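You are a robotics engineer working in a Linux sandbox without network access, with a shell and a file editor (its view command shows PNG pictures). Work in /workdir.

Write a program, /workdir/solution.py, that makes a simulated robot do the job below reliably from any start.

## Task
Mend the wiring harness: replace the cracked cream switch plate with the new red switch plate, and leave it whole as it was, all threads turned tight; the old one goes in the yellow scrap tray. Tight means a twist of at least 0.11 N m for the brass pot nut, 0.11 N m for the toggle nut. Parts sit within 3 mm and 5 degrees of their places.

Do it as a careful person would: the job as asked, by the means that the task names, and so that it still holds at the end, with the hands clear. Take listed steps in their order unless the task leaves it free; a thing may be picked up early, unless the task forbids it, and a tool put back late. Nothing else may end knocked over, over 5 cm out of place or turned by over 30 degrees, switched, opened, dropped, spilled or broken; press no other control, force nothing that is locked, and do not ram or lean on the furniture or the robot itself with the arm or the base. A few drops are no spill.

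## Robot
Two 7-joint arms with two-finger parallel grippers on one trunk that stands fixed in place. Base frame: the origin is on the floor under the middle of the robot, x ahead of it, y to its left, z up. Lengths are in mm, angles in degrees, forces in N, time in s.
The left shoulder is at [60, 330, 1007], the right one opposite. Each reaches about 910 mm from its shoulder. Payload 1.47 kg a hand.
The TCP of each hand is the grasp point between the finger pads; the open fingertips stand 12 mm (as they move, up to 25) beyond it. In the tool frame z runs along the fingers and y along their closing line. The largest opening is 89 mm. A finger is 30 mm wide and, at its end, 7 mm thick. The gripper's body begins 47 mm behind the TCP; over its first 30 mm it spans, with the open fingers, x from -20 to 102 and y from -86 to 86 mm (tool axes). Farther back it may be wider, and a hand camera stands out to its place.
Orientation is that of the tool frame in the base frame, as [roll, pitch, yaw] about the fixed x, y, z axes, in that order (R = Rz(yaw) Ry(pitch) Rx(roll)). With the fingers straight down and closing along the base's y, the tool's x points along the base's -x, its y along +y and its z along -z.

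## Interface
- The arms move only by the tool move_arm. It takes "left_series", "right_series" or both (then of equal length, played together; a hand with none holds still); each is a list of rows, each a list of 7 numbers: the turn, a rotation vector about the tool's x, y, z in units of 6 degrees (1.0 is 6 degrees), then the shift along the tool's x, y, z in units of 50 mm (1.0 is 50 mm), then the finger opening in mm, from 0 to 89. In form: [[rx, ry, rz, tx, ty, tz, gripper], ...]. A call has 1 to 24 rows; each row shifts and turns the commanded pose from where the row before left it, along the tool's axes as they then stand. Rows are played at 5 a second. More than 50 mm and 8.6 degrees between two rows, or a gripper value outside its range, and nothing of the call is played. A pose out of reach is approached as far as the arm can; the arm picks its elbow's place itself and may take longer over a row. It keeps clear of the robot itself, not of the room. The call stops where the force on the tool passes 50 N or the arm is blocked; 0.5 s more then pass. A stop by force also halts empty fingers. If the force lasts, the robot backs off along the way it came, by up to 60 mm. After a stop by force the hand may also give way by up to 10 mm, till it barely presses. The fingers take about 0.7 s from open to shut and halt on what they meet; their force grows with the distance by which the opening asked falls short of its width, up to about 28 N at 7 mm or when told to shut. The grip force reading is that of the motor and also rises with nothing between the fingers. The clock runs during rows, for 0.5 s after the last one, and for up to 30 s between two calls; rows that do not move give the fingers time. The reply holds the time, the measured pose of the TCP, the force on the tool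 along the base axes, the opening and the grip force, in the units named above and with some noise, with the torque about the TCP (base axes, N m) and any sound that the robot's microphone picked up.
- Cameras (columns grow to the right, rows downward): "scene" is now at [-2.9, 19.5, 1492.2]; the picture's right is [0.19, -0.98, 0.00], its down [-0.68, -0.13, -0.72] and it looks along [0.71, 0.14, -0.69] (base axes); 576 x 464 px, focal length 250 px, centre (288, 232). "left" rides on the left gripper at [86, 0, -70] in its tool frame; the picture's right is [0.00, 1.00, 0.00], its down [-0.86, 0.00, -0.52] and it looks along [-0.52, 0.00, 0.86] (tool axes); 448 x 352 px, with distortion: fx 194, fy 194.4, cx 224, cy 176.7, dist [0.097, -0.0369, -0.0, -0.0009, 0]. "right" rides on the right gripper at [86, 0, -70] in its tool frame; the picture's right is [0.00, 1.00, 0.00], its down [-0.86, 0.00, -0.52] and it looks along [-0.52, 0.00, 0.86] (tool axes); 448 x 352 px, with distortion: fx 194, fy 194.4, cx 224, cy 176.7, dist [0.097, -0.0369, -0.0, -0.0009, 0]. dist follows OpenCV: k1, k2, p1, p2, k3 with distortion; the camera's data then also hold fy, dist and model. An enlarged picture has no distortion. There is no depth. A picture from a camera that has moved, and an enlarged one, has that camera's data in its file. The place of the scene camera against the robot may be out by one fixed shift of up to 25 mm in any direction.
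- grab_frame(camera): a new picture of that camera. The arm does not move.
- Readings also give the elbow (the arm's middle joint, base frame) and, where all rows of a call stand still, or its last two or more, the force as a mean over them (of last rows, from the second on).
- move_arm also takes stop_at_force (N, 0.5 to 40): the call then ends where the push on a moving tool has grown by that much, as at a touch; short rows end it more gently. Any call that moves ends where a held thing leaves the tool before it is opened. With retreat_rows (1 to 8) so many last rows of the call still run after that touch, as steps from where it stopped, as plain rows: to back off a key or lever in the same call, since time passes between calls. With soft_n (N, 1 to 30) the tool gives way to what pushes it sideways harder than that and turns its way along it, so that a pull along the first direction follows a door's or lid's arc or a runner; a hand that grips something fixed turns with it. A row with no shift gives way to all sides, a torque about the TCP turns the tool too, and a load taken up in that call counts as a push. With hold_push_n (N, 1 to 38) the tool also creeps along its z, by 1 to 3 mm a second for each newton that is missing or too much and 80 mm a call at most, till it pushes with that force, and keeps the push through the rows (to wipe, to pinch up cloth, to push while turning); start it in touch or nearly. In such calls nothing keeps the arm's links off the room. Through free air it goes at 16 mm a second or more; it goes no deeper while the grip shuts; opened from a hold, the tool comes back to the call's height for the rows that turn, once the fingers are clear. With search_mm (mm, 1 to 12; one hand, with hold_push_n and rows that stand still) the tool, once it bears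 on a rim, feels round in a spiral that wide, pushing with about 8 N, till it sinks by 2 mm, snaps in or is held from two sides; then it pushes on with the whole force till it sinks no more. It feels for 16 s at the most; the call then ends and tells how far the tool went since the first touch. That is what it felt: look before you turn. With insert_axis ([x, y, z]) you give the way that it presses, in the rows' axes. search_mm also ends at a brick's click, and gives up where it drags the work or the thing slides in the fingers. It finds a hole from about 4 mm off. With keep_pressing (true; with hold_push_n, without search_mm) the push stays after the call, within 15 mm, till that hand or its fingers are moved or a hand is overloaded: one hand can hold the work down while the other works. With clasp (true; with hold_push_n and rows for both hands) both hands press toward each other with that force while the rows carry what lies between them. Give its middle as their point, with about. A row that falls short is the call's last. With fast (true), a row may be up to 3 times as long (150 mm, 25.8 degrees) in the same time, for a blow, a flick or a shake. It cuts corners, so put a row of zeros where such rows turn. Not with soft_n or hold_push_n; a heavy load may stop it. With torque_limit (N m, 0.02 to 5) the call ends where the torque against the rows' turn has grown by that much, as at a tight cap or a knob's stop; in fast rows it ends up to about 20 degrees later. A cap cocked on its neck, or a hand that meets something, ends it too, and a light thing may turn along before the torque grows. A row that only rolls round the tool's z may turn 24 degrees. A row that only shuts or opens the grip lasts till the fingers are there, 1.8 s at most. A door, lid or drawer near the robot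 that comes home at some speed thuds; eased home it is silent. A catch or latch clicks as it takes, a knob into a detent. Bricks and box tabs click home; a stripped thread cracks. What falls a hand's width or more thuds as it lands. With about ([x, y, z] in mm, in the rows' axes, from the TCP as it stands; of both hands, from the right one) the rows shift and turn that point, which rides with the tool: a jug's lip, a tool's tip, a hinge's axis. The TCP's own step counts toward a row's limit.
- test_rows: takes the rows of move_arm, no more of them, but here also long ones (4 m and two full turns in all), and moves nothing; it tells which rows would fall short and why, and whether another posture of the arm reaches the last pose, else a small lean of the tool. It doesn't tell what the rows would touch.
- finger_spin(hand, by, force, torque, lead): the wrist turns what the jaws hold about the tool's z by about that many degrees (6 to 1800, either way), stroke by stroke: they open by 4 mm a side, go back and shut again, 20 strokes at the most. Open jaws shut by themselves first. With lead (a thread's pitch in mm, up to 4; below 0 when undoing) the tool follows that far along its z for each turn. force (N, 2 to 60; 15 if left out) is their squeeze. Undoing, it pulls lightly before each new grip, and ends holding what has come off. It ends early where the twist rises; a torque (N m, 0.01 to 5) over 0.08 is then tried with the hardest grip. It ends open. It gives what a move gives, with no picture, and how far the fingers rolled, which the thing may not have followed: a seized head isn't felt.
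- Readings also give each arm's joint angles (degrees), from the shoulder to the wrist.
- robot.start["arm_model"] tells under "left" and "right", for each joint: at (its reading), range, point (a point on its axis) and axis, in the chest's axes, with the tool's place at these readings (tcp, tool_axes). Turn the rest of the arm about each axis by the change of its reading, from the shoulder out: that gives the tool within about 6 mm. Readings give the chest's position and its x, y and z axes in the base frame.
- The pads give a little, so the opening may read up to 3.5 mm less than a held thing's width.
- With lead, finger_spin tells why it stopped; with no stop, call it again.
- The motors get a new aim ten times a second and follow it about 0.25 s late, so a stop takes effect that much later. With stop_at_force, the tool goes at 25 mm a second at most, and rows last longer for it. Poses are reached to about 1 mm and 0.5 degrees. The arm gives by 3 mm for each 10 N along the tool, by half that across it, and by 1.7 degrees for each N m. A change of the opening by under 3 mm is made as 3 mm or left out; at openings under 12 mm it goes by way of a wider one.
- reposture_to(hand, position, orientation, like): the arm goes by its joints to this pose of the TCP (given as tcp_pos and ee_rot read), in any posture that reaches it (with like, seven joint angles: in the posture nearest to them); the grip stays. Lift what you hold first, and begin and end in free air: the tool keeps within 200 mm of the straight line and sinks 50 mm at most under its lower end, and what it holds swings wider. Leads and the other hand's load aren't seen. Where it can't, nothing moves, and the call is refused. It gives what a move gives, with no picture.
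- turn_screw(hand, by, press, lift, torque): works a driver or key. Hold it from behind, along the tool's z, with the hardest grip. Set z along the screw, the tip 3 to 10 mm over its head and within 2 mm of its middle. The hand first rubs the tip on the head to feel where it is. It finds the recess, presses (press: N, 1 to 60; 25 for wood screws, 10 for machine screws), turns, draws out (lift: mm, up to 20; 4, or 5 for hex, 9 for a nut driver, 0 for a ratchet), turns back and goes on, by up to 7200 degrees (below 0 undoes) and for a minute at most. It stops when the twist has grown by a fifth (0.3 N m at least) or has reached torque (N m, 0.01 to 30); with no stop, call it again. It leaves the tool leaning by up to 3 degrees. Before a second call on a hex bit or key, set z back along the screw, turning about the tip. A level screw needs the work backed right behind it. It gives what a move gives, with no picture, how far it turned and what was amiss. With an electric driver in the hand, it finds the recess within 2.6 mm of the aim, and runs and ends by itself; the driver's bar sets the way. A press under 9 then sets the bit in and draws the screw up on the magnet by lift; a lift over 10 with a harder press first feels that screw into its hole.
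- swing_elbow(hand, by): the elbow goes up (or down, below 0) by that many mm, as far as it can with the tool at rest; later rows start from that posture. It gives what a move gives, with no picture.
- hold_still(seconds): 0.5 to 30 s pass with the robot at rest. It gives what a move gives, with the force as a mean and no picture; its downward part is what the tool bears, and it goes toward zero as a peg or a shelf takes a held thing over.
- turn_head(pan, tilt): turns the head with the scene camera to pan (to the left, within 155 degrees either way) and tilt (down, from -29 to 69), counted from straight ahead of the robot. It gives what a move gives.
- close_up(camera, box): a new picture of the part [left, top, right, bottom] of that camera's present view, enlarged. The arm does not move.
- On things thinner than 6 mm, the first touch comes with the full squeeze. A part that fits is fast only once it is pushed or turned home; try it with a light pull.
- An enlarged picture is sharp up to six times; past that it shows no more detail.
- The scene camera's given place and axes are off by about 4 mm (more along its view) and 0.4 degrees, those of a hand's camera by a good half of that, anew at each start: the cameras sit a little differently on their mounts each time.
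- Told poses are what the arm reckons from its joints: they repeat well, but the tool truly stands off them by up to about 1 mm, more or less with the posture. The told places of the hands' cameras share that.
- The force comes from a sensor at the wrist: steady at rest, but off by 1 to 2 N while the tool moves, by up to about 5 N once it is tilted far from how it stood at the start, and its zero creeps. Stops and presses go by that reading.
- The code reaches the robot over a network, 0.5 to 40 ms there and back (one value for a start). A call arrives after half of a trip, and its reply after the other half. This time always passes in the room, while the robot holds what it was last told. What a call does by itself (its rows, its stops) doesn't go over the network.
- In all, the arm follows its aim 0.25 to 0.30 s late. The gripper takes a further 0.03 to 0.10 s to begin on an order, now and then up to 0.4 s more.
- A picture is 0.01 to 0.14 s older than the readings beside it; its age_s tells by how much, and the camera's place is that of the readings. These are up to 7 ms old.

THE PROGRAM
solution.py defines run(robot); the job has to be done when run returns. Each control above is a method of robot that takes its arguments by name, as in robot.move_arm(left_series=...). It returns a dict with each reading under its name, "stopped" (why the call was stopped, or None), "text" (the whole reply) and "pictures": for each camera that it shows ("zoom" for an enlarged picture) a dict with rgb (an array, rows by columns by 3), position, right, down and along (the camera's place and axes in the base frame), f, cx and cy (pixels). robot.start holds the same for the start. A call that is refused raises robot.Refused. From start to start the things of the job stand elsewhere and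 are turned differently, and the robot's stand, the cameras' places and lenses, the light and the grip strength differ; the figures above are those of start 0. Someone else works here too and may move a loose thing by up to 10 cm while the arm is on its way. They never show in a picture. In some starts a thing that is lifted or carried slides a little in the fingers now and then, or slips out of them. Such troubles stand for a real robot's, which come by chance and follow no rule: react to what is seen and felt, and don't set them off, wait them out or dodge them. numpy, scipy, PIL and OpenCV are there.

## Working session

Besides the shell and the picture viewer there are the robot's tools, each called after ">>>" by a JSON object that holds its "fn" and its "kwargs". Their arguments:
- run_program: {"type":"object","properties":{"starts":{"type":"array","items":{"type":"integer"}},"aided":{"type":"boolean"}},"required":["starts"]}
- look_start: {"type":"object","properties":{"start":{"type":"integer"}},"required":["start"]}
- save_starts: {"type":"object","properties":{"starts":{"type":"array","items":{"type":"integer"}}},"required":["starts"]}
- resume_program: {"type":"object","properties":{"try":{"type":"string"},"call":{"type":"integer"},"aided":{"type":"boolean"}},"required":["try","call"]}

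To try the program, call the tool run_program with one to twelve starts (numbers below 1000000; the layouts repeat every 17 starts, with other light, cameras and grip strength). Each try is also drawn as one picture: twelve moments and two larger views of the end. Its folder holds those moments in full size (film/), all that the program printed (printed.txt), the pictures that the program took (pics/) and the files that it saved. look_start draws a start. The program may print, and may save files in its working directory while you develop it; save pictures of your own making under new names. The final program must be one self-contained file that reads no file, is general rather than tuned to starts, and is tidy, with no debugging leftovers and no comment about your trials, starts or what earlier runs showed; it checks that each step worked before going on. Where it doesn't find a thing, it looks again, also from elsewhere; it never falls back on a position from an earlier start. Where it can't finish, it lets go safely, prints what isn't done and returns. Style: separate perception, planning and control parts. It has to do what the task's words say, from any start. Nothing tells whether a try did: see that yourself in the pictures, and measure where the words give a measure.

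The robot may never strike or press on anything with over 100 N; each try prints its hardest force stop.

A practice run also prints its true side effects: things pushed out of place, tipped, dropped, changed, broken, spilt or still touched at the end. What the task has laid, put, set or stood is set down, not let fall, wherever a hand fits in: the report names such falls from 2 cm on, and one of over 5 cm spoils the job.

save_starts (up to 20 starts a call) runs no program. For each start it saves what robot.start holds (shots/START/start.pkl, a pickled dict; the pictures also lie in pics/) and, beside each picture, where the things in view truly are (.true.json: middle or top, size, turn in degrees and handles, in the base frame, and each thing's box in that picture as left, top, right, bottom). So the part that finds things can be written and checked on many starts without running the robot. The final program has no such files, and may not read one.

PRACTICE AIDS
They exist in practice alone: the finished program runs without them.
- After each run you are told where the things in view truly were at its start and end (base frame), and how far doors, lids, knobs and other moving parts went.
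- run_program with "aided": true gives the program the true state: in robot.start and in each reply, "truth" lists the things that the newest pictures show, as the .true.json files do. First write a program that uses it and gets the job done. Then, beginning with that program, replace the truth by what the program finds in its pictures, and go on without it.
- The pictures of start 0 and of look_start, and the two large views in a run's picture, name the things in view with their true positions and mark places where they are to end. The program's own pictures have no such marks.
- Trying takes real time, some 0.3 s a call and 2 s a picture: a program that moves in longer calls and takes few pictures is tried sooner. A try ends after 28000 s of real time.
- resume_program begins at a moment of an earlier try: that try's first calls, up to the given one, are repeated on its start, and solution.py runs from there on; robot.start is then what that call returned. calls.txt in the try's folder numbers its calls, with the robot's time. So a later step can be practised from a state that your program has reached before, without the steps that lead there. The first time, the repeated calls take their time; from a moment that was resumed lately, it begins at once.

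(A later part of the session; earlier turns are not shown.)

```bash
cd /workdir; cat src/22_things.py src/24_cams.py
```

```text
# ======================================================================================================
# Perception: the things of the job
# ======================================================================================================

BENCH_HEIGHT = 900.0        # the first guess; the hands measure it


@dataclass(eq=False)
class Kind:
    """A kind of small round part. Its frame lies in the middle of its underside."""
    name: str
    body: Shape
    face: Shape             # the sharp rims of its ends, which show better than its mirroring sides
    width: float
    height: float
    seat: float             # of its underside over the plate
    pitch: float = 0.0      # of its thread
    two_faced: bool = True  # it is the same either way up

    @property
    def shape(self):
        return self.body + self.face

    def middle_height(self, tilt):
        """How high its middle is over what it rests on."""
        return (self.height * abs(math.cos(math.radians(tilt))) + self.width * math.sin(math.radians(tilt))) / 2

    def poses_about(self, middle):
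        """A choice of all its poses with the middle at a point."""
        poses = []
        for tilt in (0, 30, 60, 90) if self.two_faced else (0, 45, 90, 135, 180):
            count = max(1, round(20 * math.sin(math.radians(tilt))))
            span = 180.0 if self.two_faced and tilt == 90 else 360.0
            for axes in (tipped(span * k / count, tilt) for k in range(count)):
                poses.append(Pose(middle - self.height / 2 * axes[:, 2], axes))
        return poses

    def middle(self, pose):
        return pose.place(self.height / 2 * UP)

    def foot(self, pose):
        """The point under its middle on what it rests on."""
        return self.middle(pose) - self.middle_height(pose.tilt) * UP

    def end_for_end(self, pose):
        return pose.nudged([0.0, 0.0, self.body.corners[:, 2].max(), 0.0, 180.0, 0.0])


def ring(name, width, height, radii, sunk, seat, pitch=0.0):
    """A bevelled ring, from the radii of its bore, its top and its side."""
    bore, top, side = radii
    body = lathed((top, 0.0), (side, 0.5), (side, height - 0.5), (top, height))
    face = rim(circle(top, height)) + rim(circle(bore, height - sunk))
    return Kind(name, body, face + face.placed(Pose(height * UP, tipped(0.0, 180.0))), width, height, seat, pitch)


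WASHER = ring("washer", 26.0, 4.0, (5.41, 12.42, 12.9), sunk=0.0, seat=0.0)
POT_NUT = ring("brass pot nut", 17.0, 5.0, (4.64, 8.04, 8.3), sunk=0.5, seat=4.0, pitch=0.8)
TOGGLE_NUT = ring("toggle nut", 20.2, 6.0, (5.89, 9.55, 9.8), sunk=0.5, seat=0.0, pitch=1.0)
KNOB = Kind("knob", lathed((9.3, 0.0), (9.3, 14.6), (8.0, 16.3)),
            rim(circle(8.0, 16.3)) + rim(circle(9.3, 0.0)[::-1]) + rim(circle(3.2, 0.0)[::-1]),
            19.0, 18.0, seat=11.0, two_faced=False)

# The holder's frame lies in the middle of the plate's top, with x toward the toggle switch.
PLATE_LENGTH, PLATE_WIDTH, PLATE_THICKNESS, PLATE_HEIGHT = 170.0, 38.0, 2.0, 44.0
PLATE = slab(PLATE_LENGTH, PLATE_WIDTH, 19.0, -PLATE_THICKNESS, 0.0)
BASE = slab(200.0, 84.0, 5.0, -PLATE_HEIGHT, -36.0)     # up to its bevel
HARNESS = slab(197.0, 81.0, 3.0, -36.0, -34.0) + slab(150.0, 30.0, 1.0, -34.0, -PLATE_THICKNESS)
SHAFT = lathed((3.0, 9.0), (3.0, 20.9)) + lathed((3.0, 20.9), (2.3, 22.0)) + rim(circle(2.3, 22.0))
LEVER = lathed((2.6, 13.5), (4.0, 22.8), (2.5, 26.0))
TRAY_FLOOR, REST_HEIGHT = 4.0, 17.0
TRAY = slab(208.0, 84.0, 8.0, 0.0, 24.0) + rim(rounded_rectangle(202.0, 78.0, 6.0, 24.0))
TRAY_WALLS = Shape([(box(*sides, (0.0, 24.0)), True) for sign in (-1, 1) for sides in (
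    ((-104, 104), (39 * sign, 42 * sign)), ((101 * sign, 104 * sign), (-42, 42)))])
REST = slab(190.0, 96.0, 4.0, 0.0, 7.0) + Shape([(box((x - 4, x + 4), (-48, 48), (7, 15)), True) for x in (-28, 28)])
REST_OFFSET = 26.0      # of its middle from that of the new plate, away from the holder
BOARD_HEIGHT, PEG_HEIGHT = 8.0, 12.0
BOARD = slab(204.0, 92.0, 4.0, -BOARD_HEIGHT, 0.0)
PEG_PLACES = ((-76.5, -24, 6.2), (-76.5, 24, 6.2), (-25.5, -24, 6.2), (-25.5, 24, 6.2), (25.5, 24, 7.2))
PEGS = sum((lathed((radius, 0.0), (radius, 6.0), (radius - 2.1, PEG_HEIGHT)).placed(Pose(at((x, y), 0.0)))
            for x, y, radius in PEG_PLACES), Shape())


@dataclass(eq=False)
class Post:
    """A threaded bushing on the holder, with the shaft or lever that stands out of it."""
    x: float
    radius: float
    thread_top: float
    stem: Shape
    top: float

    @property
    def frame(self):
        return Pose(np.array([self.x, 0.0, 0.0]))

    def shape(self, kinds):
        """How the post looks with these kinds of parts on it, in the holder's frame."""
        shape, covered = Shape(), 0.0
        for kind in sorted(kinds, key=lambda kind: kind.seat):
            shape += kind.shape.placed(Pose(kind.seat * UP))
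            covered = kind.seat + kind.height
        if covered < self.thread_top:
            shape += lathed((self.radius, covered), (self.radius, self.thread_top - 0.2))
        return (shape + self.stem if covered < self.top else shape).placed(self.frame)


END_POT, MIDDLE_POT = Post(-54.0, 4.75, 9.0, SHAFT, 22.0), Post(0.0, 4.75, 9.0, SHAFT, 22.0)
TOGGLE = Post(56.0, 5.85, 6.0, LEVER, 26.0)
POSTS = (END_POT, MIDDLE_POT, TOGGLE)
HOLES = sum((rim(circle(post.radius + 0.5, 0.0, post.x)) for post in POSTS), Shape())


def gripper_shape(opening):
    """The fingers with their links and the near face of the gripper's body, in the tool frame."""
    tip, inner = tip_length(opening), opening / 2
    layers = [(box((-20, 50), (-86, 86), (-47, -48)), True)]
    for side in (np.array([1, 1, 1]), np.array([1, -1, 1])):
        end = box((-15.5, 15.5), (inner - 0.6, inner + 8), (tip + 0.5, tip - 25))
        link = np.vstack([box((-15.5, 15.5), (inner, inner + 22), (tip - 20,)), box((-20, 20), (inner, 70), (-47,))])
        layers += [(end * side, True), (link * side, True)]
    return Shape(layers)


CAMERA_HOUSING = Shape([(box((0, 102), (-35, 35), (-47, -77)), True)])


# ======================================================================================================
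# Perception: the cameras
# ======================================================================================================

class BenchMap:
    """A picture of the head's camera laid out on the bench, with its colours counted from the bench's grey."""

    CELL = 3.0

    def __init__(self, view):
        self.view = view
        xs, ys = np.arange(280.0, 960.0, self.CELL), np.arange(-600.0, 600.0, self.CELL)
        self.points = np.dstack([*np.meshgrid(xs, ys, indexing="ij"), np.full((len(xs), len(ys)), BENCH_HEIGHT + 5)])
        pixels = view.project(self.points)
        self.seen = view.shows(pixels)
        red, green, blue = np.moveaxis(np.log(view.sample(cv2.GaussianBlur(view.rgb, None, 0.7), pixels) + 4), 2, 0)
        colours = np.dstack([red - green, blue - green, green])
        dark = colours[self.seen & (green <= np.median(green[self.seen]))]
        grey = np.median(dark, axis=0)
        for _ in range(8):
            grey = np.average(dark, axis=0, weights=np.exp(-(((dark - grey) / [0.1, 0.1, 0.3]) ** 2).sum(axis=1)))
        self.red, self.blue, self.light = np.moveaxis(colours - grey, 2, 0)
        self.yellow = (self.blue < -0.6) & (np.abs(self.red) < 0.45) & (self.light > 0.6)

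    def patches(self, mask, length, width, height):
        """The best few poses of oblongs of this size in a mask, at a height over the bench."""
        ticks = self.CELL * np.arange(-45, 46)
        cells = np.dstack([*np.meshgrid(ticks, ticks, indexing="ij"), np.zeros((91, 91))])
        yaws, scores, image = np.arange(0.0, 180.0, 6.0), [], (mask & self.seen).astype(np.float32)
        for yaw in yaws:
            outside = (np.abs(cells @ yawed(yaw))[..., :2] - [length / 2, width / 2]).max(axis=2)
            inside, band = outside < 0, (outside > 5) & (outside < 20)
            kernel = inside / inside.sum() - band / band.sum()
            scores.append(cv2.filter2D(image, -1, kernel, borderType=cv2.BORDER_CONSTANT))
        score, yaw = np.max(scores, axis=0), yaws[np.argmax(scores, axis=0)]
        poses = []
        while len(poses) < 4 and score.max() > 0.12:
            cell = np.unravel_index(score.argmax(), score.shape)
            poses.append(Pose(self.view.at_height(self.points[cell], BENCH_HEIGHT + height), yawed(yaw[cell])))
            score[np.linalg.norm(self.points - self.points[cell], axis=2) < length / 2] = 0.0
        return poses

    def find(self, shape, poses):
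        turned = [pose.turned(yaw) for pose in poses for yaw in (-3, 3)]
        match = turned and search(self.view, shape, turned, 18.0, 2.0, [4, 4, 8, 0, 0, 3])
        return match.pose if match and match.quality > 0.5 else None

    def holder(self, shape):
        blue = (self.red < -0.11) & (self.blue > 0.03) & (self.light > 0.1)
        return self.find(shape, [pose.raised(36.0) for pose in self.patches(blue, 200.0, 84.0, 8.0)])

    def new_plate(self):
        red = (self.red > 0.55) & (self.blue > -0.35)
        return self.find(PLATE, self.patches(red, PLATE_LENGTH - 6, PLATE_WIDTH - 4, REST_HEIGHT)[:1])

    def tray(self):
        return self.find(TRAY, [pose.raised(-12.0) for pose in self.patches(self.yellow, 208.0, 84.0, 12.0)[:1]])

    def peg_board(self):
        wood = (self.red > 0.08) & (self.blue < -0.15) & (self.light > 0.8)
        return self.find(BOARD, self.patches(wood & ~self.yellow, 204.0, 92.0, BOARD_HEIGHT)[:1])

    def floor_plan(self, holder, known):
        """For each point: how far the bare bench round the holder reaches, and whether an unknown thing covers it."""
        plain = self.seen & (np.hypot(self.red, self.blue) < 0.15) & (np.abs(self.light) < 0.45)
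        areas, _ = ndimage.label(ndimage.binary_opening(plain))
        near = np.abs(holder.local(self.points)[..., :2] / [115.0, 57.0]).max(axis=2) < 1
        bare = np.isin(areas, areas[near & (areas > 0)])
        room = self.CELL * ndimage.distance_transform_edt(np.pad(bare, 1))[1:-1, 1:-1]
        behind_front_edge = np.maximum.accumulate(bare, axis=0)
        self.view.hide(known)
        unknown = ndimage.binary_erosion(self.view.shows(self.view.project(self.points)), iterations=4)
        return room.ravel(), (behind_front_edge & unknown & ~bare).ravel()


class HandCamera:
    """Takes enlarged pictures with a hand's camera, and corrects them for how it sits on its mount."""

    def __init__(self, robot, side, tool):
        self.robot, self.side = robot, side
        self.frame = View(robot.grab_frame(camera=side)["pictures"][side])
        self.told_mount = self.mount = self.frame.eye.seen_from(tool)
        self.calibrated = False

    def look(self, tool, opening, points):
        """A picture that just holds the points, with the gripper left out."""
        self.frame.eye = tool.carrying(self.mount)
        size, pixels = self.frame.size, self.frame.project(points)
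        low, high = np.clip(pixels.min(axis=0) - 4, 0, size), np.clip(pixels.max(axis=0) + 4, 0, size)
        half = size / 2 * np.clip(((high - low) / size).max(), 1 / 6, 1.0)
        middle = np.clip((low + high) / 2, half, size - half)
        window = [float(v) for v in np.clip(np.concatenate([middle - half, middle + half]), 0, np.tile(size, 2))]
        view = View(self.robot.close_up(camera=self.side, box=window)["pictures"]["zoom"])
        view.tool = view.eye.carrying(self.told_mount.inverse())
        view.eye = view.tool.carrying(self.mount)
        view.hide(gripper_shape(opening).placed(view.tool))
        return view

    def calibrate(self, sightings, shape):
        """From pictures of a level thing taken half a turn apart: corrects the mount and gives the thing's pose."""
        views = [view for view, _ in sightings]
        level = Pose(np.mean([pose.pos for _, pose in sightings], axis=0), yawed(sightings[0][1].yaw))
        shift = Pose(np.mean([(pose.pos - level.pos) @ view.tool.axes for view, pose in sightings], axis=0) * [1, 1, 0])

        def unknowns(change):
            return level.nudged([*change[:3], 0, 0, change[3]]), shift.nudged([*change[4:6], 0, *change[6:], 0])

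        def poses(change):
            thing, error = unknowns(change)
            return [view.tool.carrying(error).carrying(thing.seen_from(view.tool)) for view in views]

        thing, error = unknowns(align(views, shape, poses, [3, 3, 3, 1, 3, 3, 0.2, 0.2], 4.0))
        self.mount, self.calibrated = self.mount.seen_from(error), True
        return thing

    def correct_height(self, seen, felt):
        self.mount = Pose(self.mount.pos + (seen - felt) * UP, self.mount.axes)


def surroundings(shape, pose, margin):
    """Points round a thing, for a picture with a margin."""
    corners = pose.place(shape.corners[::4])
    return np.vstack([corners + [x, y, 0.0] for x in (-margin, margin) for y in (-margin, margin)])


def find_oblong(view, outline, details, poses, reach, leeway):
    """Finds a thing by its outline, and tells by its details which way round it lies."""
    match = search(view, outline, poses, reach, 1.0 if reach < 15 else 2.0, leeway)
    end = max((0, 180), key=lambda end: fit(view, details, match.pose.turned(end), [0.3, 0.3, 0.3, 0, 0, 0.1]).quality)
    pose = fit(view, outline + details, match.pose.turned(end), leeway, 3.0).pose
    return rate(view, outline, pose)


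def locate_part(views, kind, middles, last_axis):
    """How a part lies, at any tilt. Its ends are hard to tell apart, so the way in which it last pointed counts too."""
    leeway, middle = [2, 2, 2, 8, 8, 0], middles.mean(axis=0)
    match = locate(views, kind.shape, kind.poses_about(middle), middles - middle, leeway)
    ends = match, fit_to_all(views, kind.shape, kind.end_for_end(match.pose), leeway)
    if kind.two_faced:
        return min(ends, key=lambda end: end.pose.tilt)
    return max(ends, key=lambda end: end.quality + 0.1 * end.pose.axes[:2, 2] @ last_axis[:2])


def plate_poses(middle, yaws, pitches=(0,), rolls=(0,)):
    return [Pose(middle, tipped(yaw, pitch) @ turn([roll, 0.0, 0.0])) for yaw, pitch, roll in box(yaws, pitches, rolls)]


def spot_plate(view, middle, yaw, is_red):
    """The rough pose of a red or cream plate near a place, in a wide picture; None if there is none."""
    poses = [pose for height in (4.0, 30.0, 60.0)
             for pose in plate_poses(middle + height * UP, yaw + np.arange(-60, 61, 4), rolls=(0, -45, 45))]
    for match in scan(view, PLATE, poses, 96.0, 4.0, wary=True):
        red, blue = view.tint(match.pose.place(box(np.arange(-75.0, 76.0, 10.0), (-12.0, 12.0), (0.0,))))
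        if red > 0.4 if is_red else abs(red) < 0.25 and blue < -0.15:
            return match.pose
    return None


def locate_plate(views, rough, middles):
    """How a plate lies, at any tilt and either way round."""
    leeway, middle = [2, 2, 2, 6, 3, 2], np.mean(middles, axis=0)
    poses = plate_poses(middle, rough.yaw + np.array([-6, -3, 0, 3, 6]), np.arange(-30, 31, 6), np.arange(-60, 61, 20))
    pose = locate(views, PLATE, poses, middles - middle, leeway).pose
    return ranked(fit_to_all(views, PLATE + HOLES, pose.turned(end), leeway) for end in (0, 180))[0]


def steadied(view, shape, match, expected):
    """A picture tells a plate's depth and tilt poorly: if they are close to the expected ones, these are taken."""
    if abs(match.pose.pos[2] - expected.pos[2]) > 3.5 or match.pose.seen_from(expected).tilt > 4.0:
        return match
    axes = yawed(match.pose.yaw - expected.yaw) @ expected.axes
    return fit(view, shape, Pose(view.at_height(match.pose.pos, expected.pos[2]), axes), [1, 1, 0, 0, 0, 0.5])


def held_pose(view, shape, taken, is_round):
    """Where a thing lies in the fingers, in the tool frame. Since it was taken it can have slid and turned.

    A bevel makes a round part look smaller and so lower than it is: low matches have to be clearly better.
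    """
    start, spin = view.tool.carrying(taken), 0.0 if is_round else 0.7
    starts = [start.nudged([0, 0, z, 0, tilt, 0]) for z in (3, 0, -3, -7) for tilt in (0, -12, 12, -24, 24)]
    unmoved = search(view, shape, [start], 4.0, 0.5, [1, 0.7, 0, 2, 0, spin]).pose
    leeway = [2, 0.7, 2, 2, 6, spin]
    matches = candidates(view, shape, starts, 8.0, 0.7, leeway) + [fit(view, shape, unmoved, leeway, 3.0)]
    if is_round:
        match = max(matches, key=lambda match: match.quality - 0.03 * max(start.pos[2] - match.pose.pos[2], 0.0))
    else:
        match = steadied(view, shape, ranked(matches)[0], start)
    return Match(match.pose.seen_from(view.tool), match.quality)
```

```bash
cd /workdir; cat src/30_ctrl.py
```

```text
# ======================================================================================================
# Control
# ======================================================================================================

class Hand:
    """One arm with its gripper and camera. It keeps track of the commanded pose and checks each move."""

    ROW_SHIFT, ROW_TURN, ROW_ROLL, MAX_ROWS = 40.0, 8.0, 23.0, 24

    def __init__(self, robot, side):
        self.robot, self.side, self.sounds = robot, side, ""
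        self.read(robot.start)
        self.adopt_pose()
        self.camera = HandCamera(robot, side, self.pose)
        self.aim_opening = min(self.opening, WIDE_OPEN)

    def read(self, reply):
        value = lambda name: reply[f"{self.side}_{name}"]
        self.pos = np.array(value("tcp_pos"), float)
        self.axes = Rotation.from_euler("xyz", value("ee_rot"), degrees=True).as_matrix()
        self.force = np.array(reply.get(f"{self.side}_mean force", value("force")), float)
        self.twist = -float(np.dot(value("wrist_torque"), self.axes[:, 2]))
        self.opening, self.joints = value("opening"), list(value("joint angles"))
        self.stopped = reply["stopped"]
        self.sounds += "".join(line for line in reply["text"].splitlines() if line.startswith("heard"))

    def call(self, control, **arguments):
        try:
            self.read(getattr(self.robot, control)(**arguments))
        except self.robot.Refused as refusal:
            raise Fault(f"{control} was refused for the {self.side} arm: {refusal}")
        if self.stopped and "left the tool" in self.stopped:
            self.adopt_pose()
            raise Fault("it slipped out of the fingers")

    def adopt_pose(self):
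        self.aim, self.aim_axes = self.pos.copy(), self.axes.copy()

    @property
    def pose(self):
        return Pose(self.pos, self.axes)

    @property
    def tip(self):
        """The point between the fingertips."""
        return self.pos + self.axes[:, 2] * tip_length(self.opening)

    @property
    def wrist(self):
        """How far the wrist is rolled clockwise from the middle of its range."""
        return self.joints[6] * (1 if self.side == "right" else -1)

    def misses(self, pos, axes, shift, angle):
        return np.linalg.norm(self.pos - pos) > shift or np.linalg.norm(turn_vector(axes.T @ self.axes)) > angle

    def still_rows(self, count):
        return [[0.0] * 6 + [self.aim_opening]] * count

    def rows_to(self, pos, axes, step, roll, roll_step):
        """Rows along a straight line. With no roll given, the tool rolls the way round that the wrist allows."""
        z0, z1 = self.aim_axes[:, 2], axes[:, 2]
        normal = np.cross(z0, z1)
        swung = math.degrees(math.atan2(np.linalg.norm(normal), z0 @ z1))
        swing = normal / max(np.linalg.norm(normal), 1e-9) * swung
        if roll is None:
            shoulder = SHOULDERS[self.side]
            roll = -self.wrist - wrap(bearing(pos - shoulder) - bearing(self.aim - shoulder))
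        roll += wrap(turn_vector((turn(swing) @ self.aim_axes).T @ axes)[2] - roll)
        turning = abs(roll) / roll_step if swung < 1e-6 else (abs(roll) + swung) / self.ROW_TURN
        count = max(1, math.ceil(np.linalg.norm(pos - self.aim) / step), math.ceil(turning))
        rows, before = [], self.aim_axes
        for k in range(1, count + 1):
            after = turn(swing * k / count) @ self.aim_axes @ yawed(roll * k / count)
            shift = before.T @ (pos - self.aim) / count
            rows.append([*turn_vector(before.T @ after).round(7) / 6, *shift / 50, self.aim_opening])
            before = after
        return rows

    def play(self, rows, **options):
        rows = [[float(v) for v in row] for row in rows]
        for first in range(0, len(rows), self.MAX_ROWS):
            self.call("move_arm", **{f"{self.side}_series": rows[first:first + self.MAX_ROWS]}, **options)
            if self.stopped:
                break

    def move(self, pos=None, axes=None, step=ROW_SHIFT, roll=None, roll_step=ROW_TURN, rest=0, **stops):
        """Goes toward a pose. Tells whether a stop that was asked for came, and fails on any other."""
        pos = self.aim if pos is None else np.array(pos, float)
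        axes = self.aim_axes if axes is None else axes
        self.play(self.rows_to(pos, axes, step, roll, roll_step) + self.still_rows(rest), **stops)
        way = pos - self.aim
        if not self.stopped:
            self.aim, self.aim_axes = pos.copy(), axes.copy()
        elif "row's line" in self.stopped and np.linalg.norm(way) > 0.1:
            self.aim = self.aim + unit(way) * ((self.pos - self.aim) @ unit(way))
        else:
            self.adopt_pose()
        if self.stopped and not stops:
            raise Fault(f"the {self.side} arm was stopped: {self.stopped}")
        return bool(self.stopped)

    def set_pose(self, pos, axes):
        """Commands a pose that the tool is already close to, which clears what the rows' sum has drifted."""
        self.call("reposture_to", hand=self.side, position=[float(v) for v in pos], like=self.joints,
                  orientation=[float(v) for v in Rotation.from_matrix(axes).as_euler("xyz", degrees=True)])
        self.aim, self.aim_axes = pos.copy(), axes.copy()

    def travel(self, pos=None, axes=None, opening=None, step=ROW_SHIFT, exact=False):
        """Goes to a pose in free air and makes sure that it has arrived."""
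        pos = self.aim if pos is None else np.array(pos, float)
        axes = self.aim_axes if axes is None else axes
        if opening is not None:
            self.aim_opening = float(np.clip(opening, 0.0, WIDE_OPEN))
        for _ in range(3):
            self.move(pos, axes, step, rest=1)
            if not self.misses(pos, axes, 5.0, 3.0):
                break
            self.adopt_pose()
        else:
            raise Fault(f"the {self.side} arm does not reach {pos.round()}")
        if exact or self.misses(pos, axes, 1.5, 0.7):
            self.set_pose(pos, axes)

    def home_in(self, tool, point):
        """Takes the last tenths of a millimetre off a held point's way to where a pose puts it, by aiming past."""
        for _ in range(4):
            shift, spin = at(tool.place(point) - self.pose.place(point), 0.0), turn_vector(tool.axes @ self.axes.T)[2]
            if np.linalg.norm(shift) > 0.25 or abs(spin) > 0.2:
                self.move(self.aim + 0.8 * shift, yawed(spin) @ self.aim_axes, rest=1)

    def rise(self, height, step=ROW_SHIFT, **stops):
        return self.move(at(self.aim, height), step=step, **stops)

    def descend(self, lowest, slow=7.0, force=2.0):
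        """Goes straight down, the last stretch slowly, and tells whether it came to bear on something."""
        if self.aim[2] > lowest + slow + 2 and self.rise(lowest + slow, step=3.0, stop_at_force=force + 1):
            return True
        return self.aim[2] > lowest + 0.1 and self.rise(lowest, step=1.0, stop_at_force=force)

    def lift(self, height, force):
        """Goes straight up, slowly at first, and fails if something holds it back."""
        for z, step in ((min(self.aim[2] + 12, height), 2.0), (height, 5.0)):
            if self.rise(z, step, stop_at_force=force):
                raise Fault("it is caught")

    def resists_pull(self):
        """Tries with a light pull whether the held thing is fast."""
        height = self.aim[2]
        fast = self.rise(height + 3.0, step=0.75, stop_at_force=3.0)
        self.rise(height)
        return fast

    def feel_into_place(self, width, push=4.0):
        """Feels round in a spiral till the held part sinks, then takes the push off it."""
        down = [float(v) for v in self.aim_axes.T @ -UP]
        self.play(self.still_rows(3), hold_push_n=push, search_mm=width, insert_axis=down)
        self.set_pose(self.pos + 0.5 * UP, self.aim_axes)

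    def set_fingers(self, opening):
        """Opens or shuts the fingers. The arm yields upward where they bear on something, so the aim follows."""
        self.aim_opening = float(np.clip(opening, 0.0, WIDE_OPEN))
        self.play(self.still_rows(1))
        if self.stopped:
            self.adopt_pose()
        elif self.pos[2] - self.aim[2] > 0.9:
            self.aim[2] = self.pos[2]
        return self.opening

    def grip(self, width):
        """Shuts the fingers and makes sure that they hold something of this width."""
        if not width - 3.5 < self.set_fingers(0.0) < width + 1.5:
            raise Fault(f"the fingers closed to {self.opening:.1f} mm where {width:.0f} mm were expected")

    def roll_by(self, degrees, pos=None, roll_step=ROW_ROLL, **stops):
        """Rolls the tool clockwise about its axis. Returns how far it got."""
        before = self.aim_axes
        stopped = self.move(pos, before @ yawed(degrees), roll=degrees, roll_step=roll_step, **stops)
        if not stopped:
            return degrees
        middle = degrees / 2
        return middle + wrap(turn_vector(before.T @ self.axes)[2] - middle)

    def mean_twist(self, readings=4):
        """The twist with which the held thing resists a clockwise roll."""
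        twists = [self.twist]
        for _ in range(readings - 1):
            self.play(self.still_rows(1))
            twists.append(self.twist)
        return float(np.mean(twists))


class NutDriver:
    """Turns a nut with the fingertips, stroke by stroke. Way 1 is clockwise, way -1 undoes."""

    STROKE = 225.0              # whole flats of the nut, so that each new grip lies on flats again
    THREAD = 6.05 * 360.0       # from loose to tight
    SEATED_TWIST, ENOUGH_TWIST, AIM_TWIST = 0.15, 0.15, 0.19

    def __init__(self, hand, kind, seat, way):
        """Brings the fingertips down round the nut till they touch its seat."""
        self.hand, self.kind, self.way = hand, kind, way
        self.axes = downward(bearing(seat - SHOULDERS[hand.side]) - 180.0 + way * self.STROKE / 2)
        hand.travel(at(seat, hand.aim[2]), self.axes, opening=kind.width + 8)
        hand.travel(opening=kind.width + 4.5, exact=True)
        level = seat[2] + tip_length(hand.opening)
        if not hand.descend(level - 2.5) or hand.pos[2] > level + 2.0:
            raise Fault(f"the fingers do not get down round the {kind.name}")
        self.middle = at(seat, hand.pos[2] + 1.15)
        hand.move(self.middle + 0.25 * way * UP, rest=1)

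    def stroke(self, **stops):
        self.hand.grip(self.kind.width)
        return self.hand.roll_by(self.way * self.STROKE, self.middle - 0.25 * self.way * UP, **stops)

    def wind_back(self):
        """Lets go and rolls back by whole flats."""
        hand, start = self.hand, self.middle + 0.25 * self.way * UP
        axes = self.axes @ yawed(wrap(turn_vector(self.axes.T @ hand.aim_axes)[2], 45.0))
        hand.set_fingers(self.kind.width + 8)
        hand.move(start, axes, roll_step=hand.ROW_ROLL)
        if hand.misses(start, axes, 1.0, 0.7):
            hand.travel(exact=True)

    def undo(self):
        """Ends with the loose nut in the fingers."""
        for count in range(1, 22):
            self.stroke()
            if count * self.STROKE > self.THREAD and not self.hand.resists_pull():
                return
            self.wind_back()
        raise Fault(f"the {self.kind.name} does not come off")

    def start(self):
        for _ in range(3):
            self.stroke()
            started = self.hand.resists_pull()
            self.wind_back()
            if started:
                return
        raise Fault(f"the {self.kind.name} does not take the thread")

    def run_down(self):
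        """Turns a started nut till it is tight, and returns the twist that it took."""
        turned = self.STROKE
        for _ in range(14):
            rolled = self.stroke(torque_limit=self.SEATED_TWIST)
            turned += rolled
            self.wind_back()
            if rolled < self.STROKE or turned > self.THREAD:
                twist = self.tighten()
                if twist >= self.ENOUGH_TWIST:
                    return twist
        raise Fault(f"the {self.kind.name} does not get tight")

    def tighten(self):
        """Rolls on through a flat in small steps. Returns the greatest twist that two steps in a row averaged."""
        hand, twists, greatest = self.hand, [0.0], 0.0
        zero = hand.mean_twist()
        hand.grip(self.kind.width)
        while len(twists) <= 16 and greatest < self.AIM_TWIST:
            hand.roll_by(4.0, self.middle)
            twists.append(hand.twist - zero)
            greatest = max(greatest, float(np.mean(twists[-2:])))
        self.wind_back()
        return greatest
```

```bash
cd /workdir; cat src/40_plan.py
```

```text
# ======================================================================================================
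# Planning: where things are, and which arm takes them how
# ======================================================================================================

HOVER = 63.0        # of the TCP over the fitted plate: the fingertips then pass over the knobs
HEADING = {"right": -90.0, "left": 90.0}
FAR_LEAN = 25.0                             # of the tool, for a part beyond its upright reach
TIP_OVER_FROM, TIP_OVER_TO = -20.0, 45.0    # its lean in taking a toppled part and in setting it down


@dataclass(eq=False)
class Part:
    """A small part of the harness."""
    kind: Kind
    post: Post
    fitted: bool = True
    pose: Pose = None       # where it was last seen while it is off its post
    tumbled: bool = False   # it has fallen since, and may lie at any tilt
    blocked: list = field(default_factory=list)     # the tool's poses in which it could not be taken there

    @property
    def name(self):
        return self.kind.name

    @property
    def shape(self):
        return self.kind.shape

    @property
    def width(self):
        return self.kind.width

    @property
    def foot(self):
        return self.kind.foot(self.pose)

    @property
    def upright(self):
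        return self.pose.tilt < 10.0

    @property
    def toppled(self):
        """It would not fall upright if it were set down as it is."""
        return self.pose.tilt > (65.0 if self.kind.two_faced else 35.0)


@dataclass(eq=False)
class Plate:
    name: str
    fitted: bool
    pose: Pose = None
    tumbled: bool = False
    blocked: list = field(default_factory=list)
    shape = PLATE + HOLES
    width = PLATE_WIDTH


class Layout:
    """What is known of the things on the bench."""

    def __init__(self):
        pots = (END_POT, MIDDLE_POT)
        self.knobs = [Part(KNOB, post) for post in pots]
        self.nuts = [Part(POT_NUT, post) for post in pots] + [Part(TOGGLE_NUT, TOGGLE)]
        self.washers = [Part(WASHER, post) for post in pots]
        self.parts = self.knobs + self.nuts + self.washers
        self.old_plate, self.new_plate = Plate("old plate", True), Plate("new plate", False)
        self.holder = self.tray = self.rest = self.board = None
        self.spots = self.room = None       # points of the bench, and how far it is bare round each
        self.covered = None                 # which of them lie under an unknown thing

    @property
    def bench(self):
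        return self.holder.pos[2] - PLATE_HEIGHT if self.holder else BENCH_HEIGHT

    @property
    def hover(self):
        return self.bench + PLATE_HEIGHT + HOVER

    @property
    def holder_outline(self):
        return BASE + PLATE if self.old_plate.fitted or self.new_plate.fitted else BASE

    @property
    def pegs(self):
        return PEGS.placed(self.board) if self.board else Shape()

    def kinds_on(self, post):
        return [part.kind for part in self.parts if part.post is post and part.fitted]

    def posts_shape(self):
        return sum((post.shape(self.kinds_on(post)) for post in POSTS), Shape())

    def things(self, but=None):
        """The shape of all known things as they stand."""
        shape = (self.holder_outline + HARNESS + self.posts_shape()).placed(self.holder)
        shape += TRAY_WALLS.placed(self.tray) + REST.placed(self.rest)
        if self.board:
            shape += (BOARD + PEGS).placed(self.board)
        for thing in self.parts + [self.old_plate, self.new_plate]:
            if thing is not but and not thing.fitted:
                shape += thing.shape.placed(thing.pose)
        return shape

    def mark_of(self, post):
        """What shows where a post's axis is, however far its nut is turned down."""
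        kinds = self.kinds_on(post)
        if KNOB not in kinds and any(kind.pitch for kind in kinds):
            return ((WASHER.body if WASHER in kinds else Shape()) + post.stem).placed(post.frame)
        return post.shape(kinds)

    def seat(self, part):
        return self.holder.place([part.post.x, 0.0, part.kind.seat])

    def thread_start(self, nut):
        return self.holder.place([nut.post.x, 0.0, nut.post.thread_top])

    def lying_level(self, plate_pose):
        """A plate's pose if it lies flat on whatever is at about its height."""
        tops = self.bench + np.array([PLATE_THICKNESS, TRAY_FLOOR + PLATE_THICKNESS, REST_HEIGHT, PLATE_HEIGHT])
        return Pose(at(plate_pose.pos, tops[np.abs(tops - plate_pose.pos[2]).argmin()]), yawed(plate_pose.yaw))

    def in_tray(self, plate):
        return np.all(np.abs(self.tray.local(plate.pose.place(PLATE.corners))) < [104.0, 42.0, 16.0])

    def along_holder(self, side):
        """The tool's axes for work on the holder: the camera looks along it, toward the arm's own side."""
        return downward(HEADING[side] + wrap(self.holder.yaw - HEADING[side], 180.0))

    def margin(self, side, position):
        return reach_margin(side, at(position, self.hover), downward(0.0))

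    def side_for(self, *positions):
        """The arm that reaches the first position and, if it can be, the next; the right one by choice."""
        return max(("right", "left"), key=lambda side: [min(self.margin(side, p), 5.0) for p in positions])

    def distances(self, position):
        return np.linalg.norm((self.spots - position)[:, :2], axis=1)

    def rule_out(self, position, radius):
        self.room = np.minimum(self.room, np.maximum(self.distances(position) - radius, 0.0))

    def loose_parts(self, but):
        return [part for part in self.parts if part is not but and not part.fitted]

    def may_lie_at(self, part, position):
        """Tells whether what looks like a part at a position is neither inside the bench nor another part."""
        for other in self.parts:
            place = self.seat(other) if other.fitted else other.foot
            apart = np.linalg.norm((position - place)[:2])
            if other is not part and apart < 11.0 and position[2] < place[2] + other.kind.height - 2.0:
                return False
        return position[2] > self.bench - 6.0

    def meets_other_part(self, part, line):
        """Tells whether a line of sight runs through the middle of another part."""
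        poses = [(other.kind, Pose(self.seat(other)) if other.fitted else other.pose) for other in self.parts
                 if other is not part]
        return any(np.linalg.norm(line - kind.middle(pose), axis=1).min() < 6.0 for kind, pose in poses)

    def places_in_line(self, view, point):
        """Where the middle of a loose part can be if it shows at a point: low, or else on the holder."""
        places = np.array([view.at_height(point, self.bench + height) for height in np.arange(1.0, 68.0, 2.0)])
        over_holder = np.all(np.abs(self.holder.local(places)[:, :2]) < [90.0, 28.0], axis=1)
        return places[over_holder | (places[:, 2] < self.bench + 28.0)]

    def free_spot(self, side, thing):
        """A roomy spot of bare bench within reach, near the holder and clear of the loose parts."""
        merit = 20 * np.minimum(self.room, 35) + 6 * np.minimum(self.room, 80)
        merit -= self.distances(self.holder.pos) + 0.3 * self.distances(SHOULDERS[side])
        later_side = self.side_for(self.seat(thing)) if thing in self.parts else side
        radius = np.linalg.norm(thing.shape.corners[:, :2], axis=1).max()
        usable = (self.room > radius + 2.0) & ((self.spots - self.tray.pos) @ (self.tray.pos - self.holder.pos) < 0)
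        for other in self.loose_parts(but=thing):
            usable &= self.distances(other.pose.pos) > radius + 40.0
        spots = (at(spot, self.bench) for spot in self.spots[usable][np.argsort(-merit[usable])]
                 if min(self.margin(side, spot), self.margin(later_side, spot)) > 15.0)
        best, most_room = None, -np.inf
        for spot in itertools.islice(spots, 0, 600, 4):
            room = self.room_round(thing, spot, self.tools_round(side, thing, spot, 0.0)).max(initial=-20.0)
            if room > most_room:
                best, most_room = spot, room
            if room > 4.5:
                break
        if best is None:
            raise Fault(f"there is no room for the {thing.name}")
        return best

    def room_round(self, part, foot, tools):
        """How much room the closing fingers and the camera have in each pose, among what rises above a foot."""
        unknown = self.spots[self.covered] * [1, 1, 0] + (self.bench + 5) * UP
        points = np.vstack([self.things(but=part).roofs(), unknown])
        away, rise = np.linalg.norm((points - foot)[:, :2], axis=1), points[:, 2] - foot[2]
        points = points[(rise > 2.0) & (away < np.minimum(50.0 + rise, 120.0))]
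        local = np.array([tool.local(points) for tool in tools]).reshape(len(tools), len(points), 3)
        gripper = gripper_shape(part.width + 10.0) + gripper_shape(part.width) + CAMERA_HOUSING
        return gripper.gaps(local).min(axis=1, initial=6.0)

    def tools_round(self, side, part, foot, lean, offset=0.0, axis=UP):
        """The poses with the fingertips down round a part that the arm reaches, at headings all round."""
        tilt = math.degrees(math.acos(np.clip(axis[2], -1.0, 1.0)))
        first = bearing(axis) if 10.0 < tilt < 170.0 else self.holder.yaw
        depth = 0.6 * part.kind.middle_height(tilt) if isinstance(part, Part) else 0.0
        headings = first + np.arange(0.0, 360.0, 15.0)
        tools = [tool_round(foot, part.width + 10.0, heading, lean, offset, depth) for heading in headings]
        return [tool for tool in tools if ease_of(side, tool, tool.pos[2] + 25.0) > 0.0]

    @staticmethod
    def best_tool(side, part, tools, room, merits):
        """The best of these poses: roomy, plain, and unlike any that has failed."""
        if not tools:
            raise Fault(f"the {side} hand does not reach the place of the {part.name}")
        merits = np.where(room > 1.5, room / 2 + merits, 3 * room - 6.0 + np.minimum(merits, 0.0))
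        for k, tool in enumerate(tools):
            merits[k] -= abs(wrap(heading_of(tool.axes) - HEADING[side])) / 90
            merits[k] -= 4 * sum(likeness(tool, other) for other in part.blocked)
        return tools[merits.argmax()]

    def way_down(self, side, thing, spot, lean):
        """The tool's axes for setting a thing down."""
        tools = self.tools_round(side, thing, spot, lean)
        return self.best_tool(side, thing, tools, self.room_round(thing, spot, tools), 0.0).axes

    def way_round(self, side, part):
        """The tool's pose for taking a loose part by its sides; a toppled one, by choice, ready to be tipped up."""
        axis, tools, merits = part.pose.axes[:, 2], [], []
        grips = [(0.0, offset, -abs(offset) / 4) for offset in (0.0, -6.0, 6.0, -12.0, 12.0)]
        for lean, offset, merit in grips + [(FAR_LEAN, 0.0, -7.0), (TIP_OVER_FROM, 0.0, 6.0)]:
            for tool in self.tools_round(side, part, part.foot, lean, offset, axis):
                tips_up = part.toppled and (part.pose.tilt > 170.0 or tool.axes[:, 0] @ at(axis, 0.0) > 0.0)
                askew = abs(axis @ tool.axes[:, 1])
                if lean >= 0 or tips_up and askew < 0.2:
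                    tools.append(tool)
                    merits.append(merit - 25.0 * askew * (1.15 - askew))
        on_low_edge = np.minimum(self.room_round(part, part.kind.middle(part.pose) - 1.2 * UP, tools), 1.0)
        room = np.maximum(self.room_round(part, part.foot, tools), on_low_edge)
        return self.best_tool(side, part, tools, room, merits)

    def view_headings(self, side, position):
        """Two headings at which a hand's camera sees a position with the holder behind it."""
        along = np.clip(self.holder.local(position)[0], -70.0, 70.0)
        inward = bearing(self.holder.place([along, 0.0, 0.0]) - position)
        headings = inward + np.array([-40.0, 40.0, -110.0, 110.0])
        return [heading for heading in headings if abs(wrist_roll(side, position, heading)) < 150.0][:2]


def tool_round(foot, opening, heading, lean, offset, depth):
    """The tool's pose with the fingertips down at a foot. Leaning ones cross its axis at a depth above the foot."""
    axes = downward(heading, lean)
    tip = foot + offset * axes[:, 0]
    if lean:
        tip = tip + depth * UP + (math.copysign(15.0, lean) - depth / axes[2, 0]) * axes[:, 0]
    return Pose(tip - tip_length(opening) * axes[:, 2], axes)


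def likeness(tool, other):
    """How much two poses of the tool cover the same ground, from zero to one."""
    turned = wrap(heading_of(tool.axes) - heading_of(other.axes), 180.0)
    return math.exp(-(turned / 45.0) ** 2 - (np.linalg.norm((tool.pos - other.pos)[:2]) / 14.0) ** 2)


def plate_grip(end, lean, depth=6.0):
    """A plate's pose in the tool frame when the pads take the middles of its long edges."""
    axes, tip = downward(end, lean), -(depth + PLATE_THICKNESS / 2) * UP
    if lean:
        slope = math.tan(math.radians(lean))
        ahead = (min(depth / slope, 30.0 * math.cos(math.radians(lean))) - depth * slope) / 2
        tip = tip + ahead * yawed(end)[:, 0] + 15.0 * axes[:, 0]
    return Pose(tip - tip_length(PLATE_WIDTH) * axes[:, 2], axes).inverse()


def plate_tool(pose, grip):
    """The tool's pose for taking a plate. Of one that leans on something, it goes for the lower edge and leans less."""
    roll = math.degrees(math.asin(pose.axes[2, 1]))
    less = roll - np.clip(roll, -10.0, 10.0)
    frame = pose.nudged([0.0, 0.0, 0.0, -less, 0.0, 0.0]).raised(-PLATE_WIDTH / 2 * abs(math.sin(math.radians(less))))
    return frame.carrying(grip.inverse())


def ease_of(side, tool, hover):
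    """How easily an arm takes a tool pose and the one above it: below zero it cannot."""
    margin = min(reach_margin(side, at(tool.pos, z), tool.axes) for z in (tool.pos[2], hover + 12.0))
    return min(margin - 6.0, 150.0 - abs(wrist_roll(side, tool.pos, heading_of(tool.axes))))


def choose_plate_grip(source, targets, hover, side_in_use):
    """The arm and the grip that reach a plate and one of its targets, with as little lean as will do."""
    options = []
    for side, end, lean in itertools.product(SHOULDERS, (0.0, 180.0), (0.0, 15.0, 30.0, 45.0)):
        grip = plate_grip(end, lean)
        ease = lambda pose: ease_of(side, plate_tool(pose, grip), hover)
        worst = min(ease(source), max(map(ease, targets)))
        options.append((10 * min(worst, 8.0) - lean + 20.0 * (side == side_in_use), side, grip))
    return max(options, key=lambda option: option[0])[1:]
```

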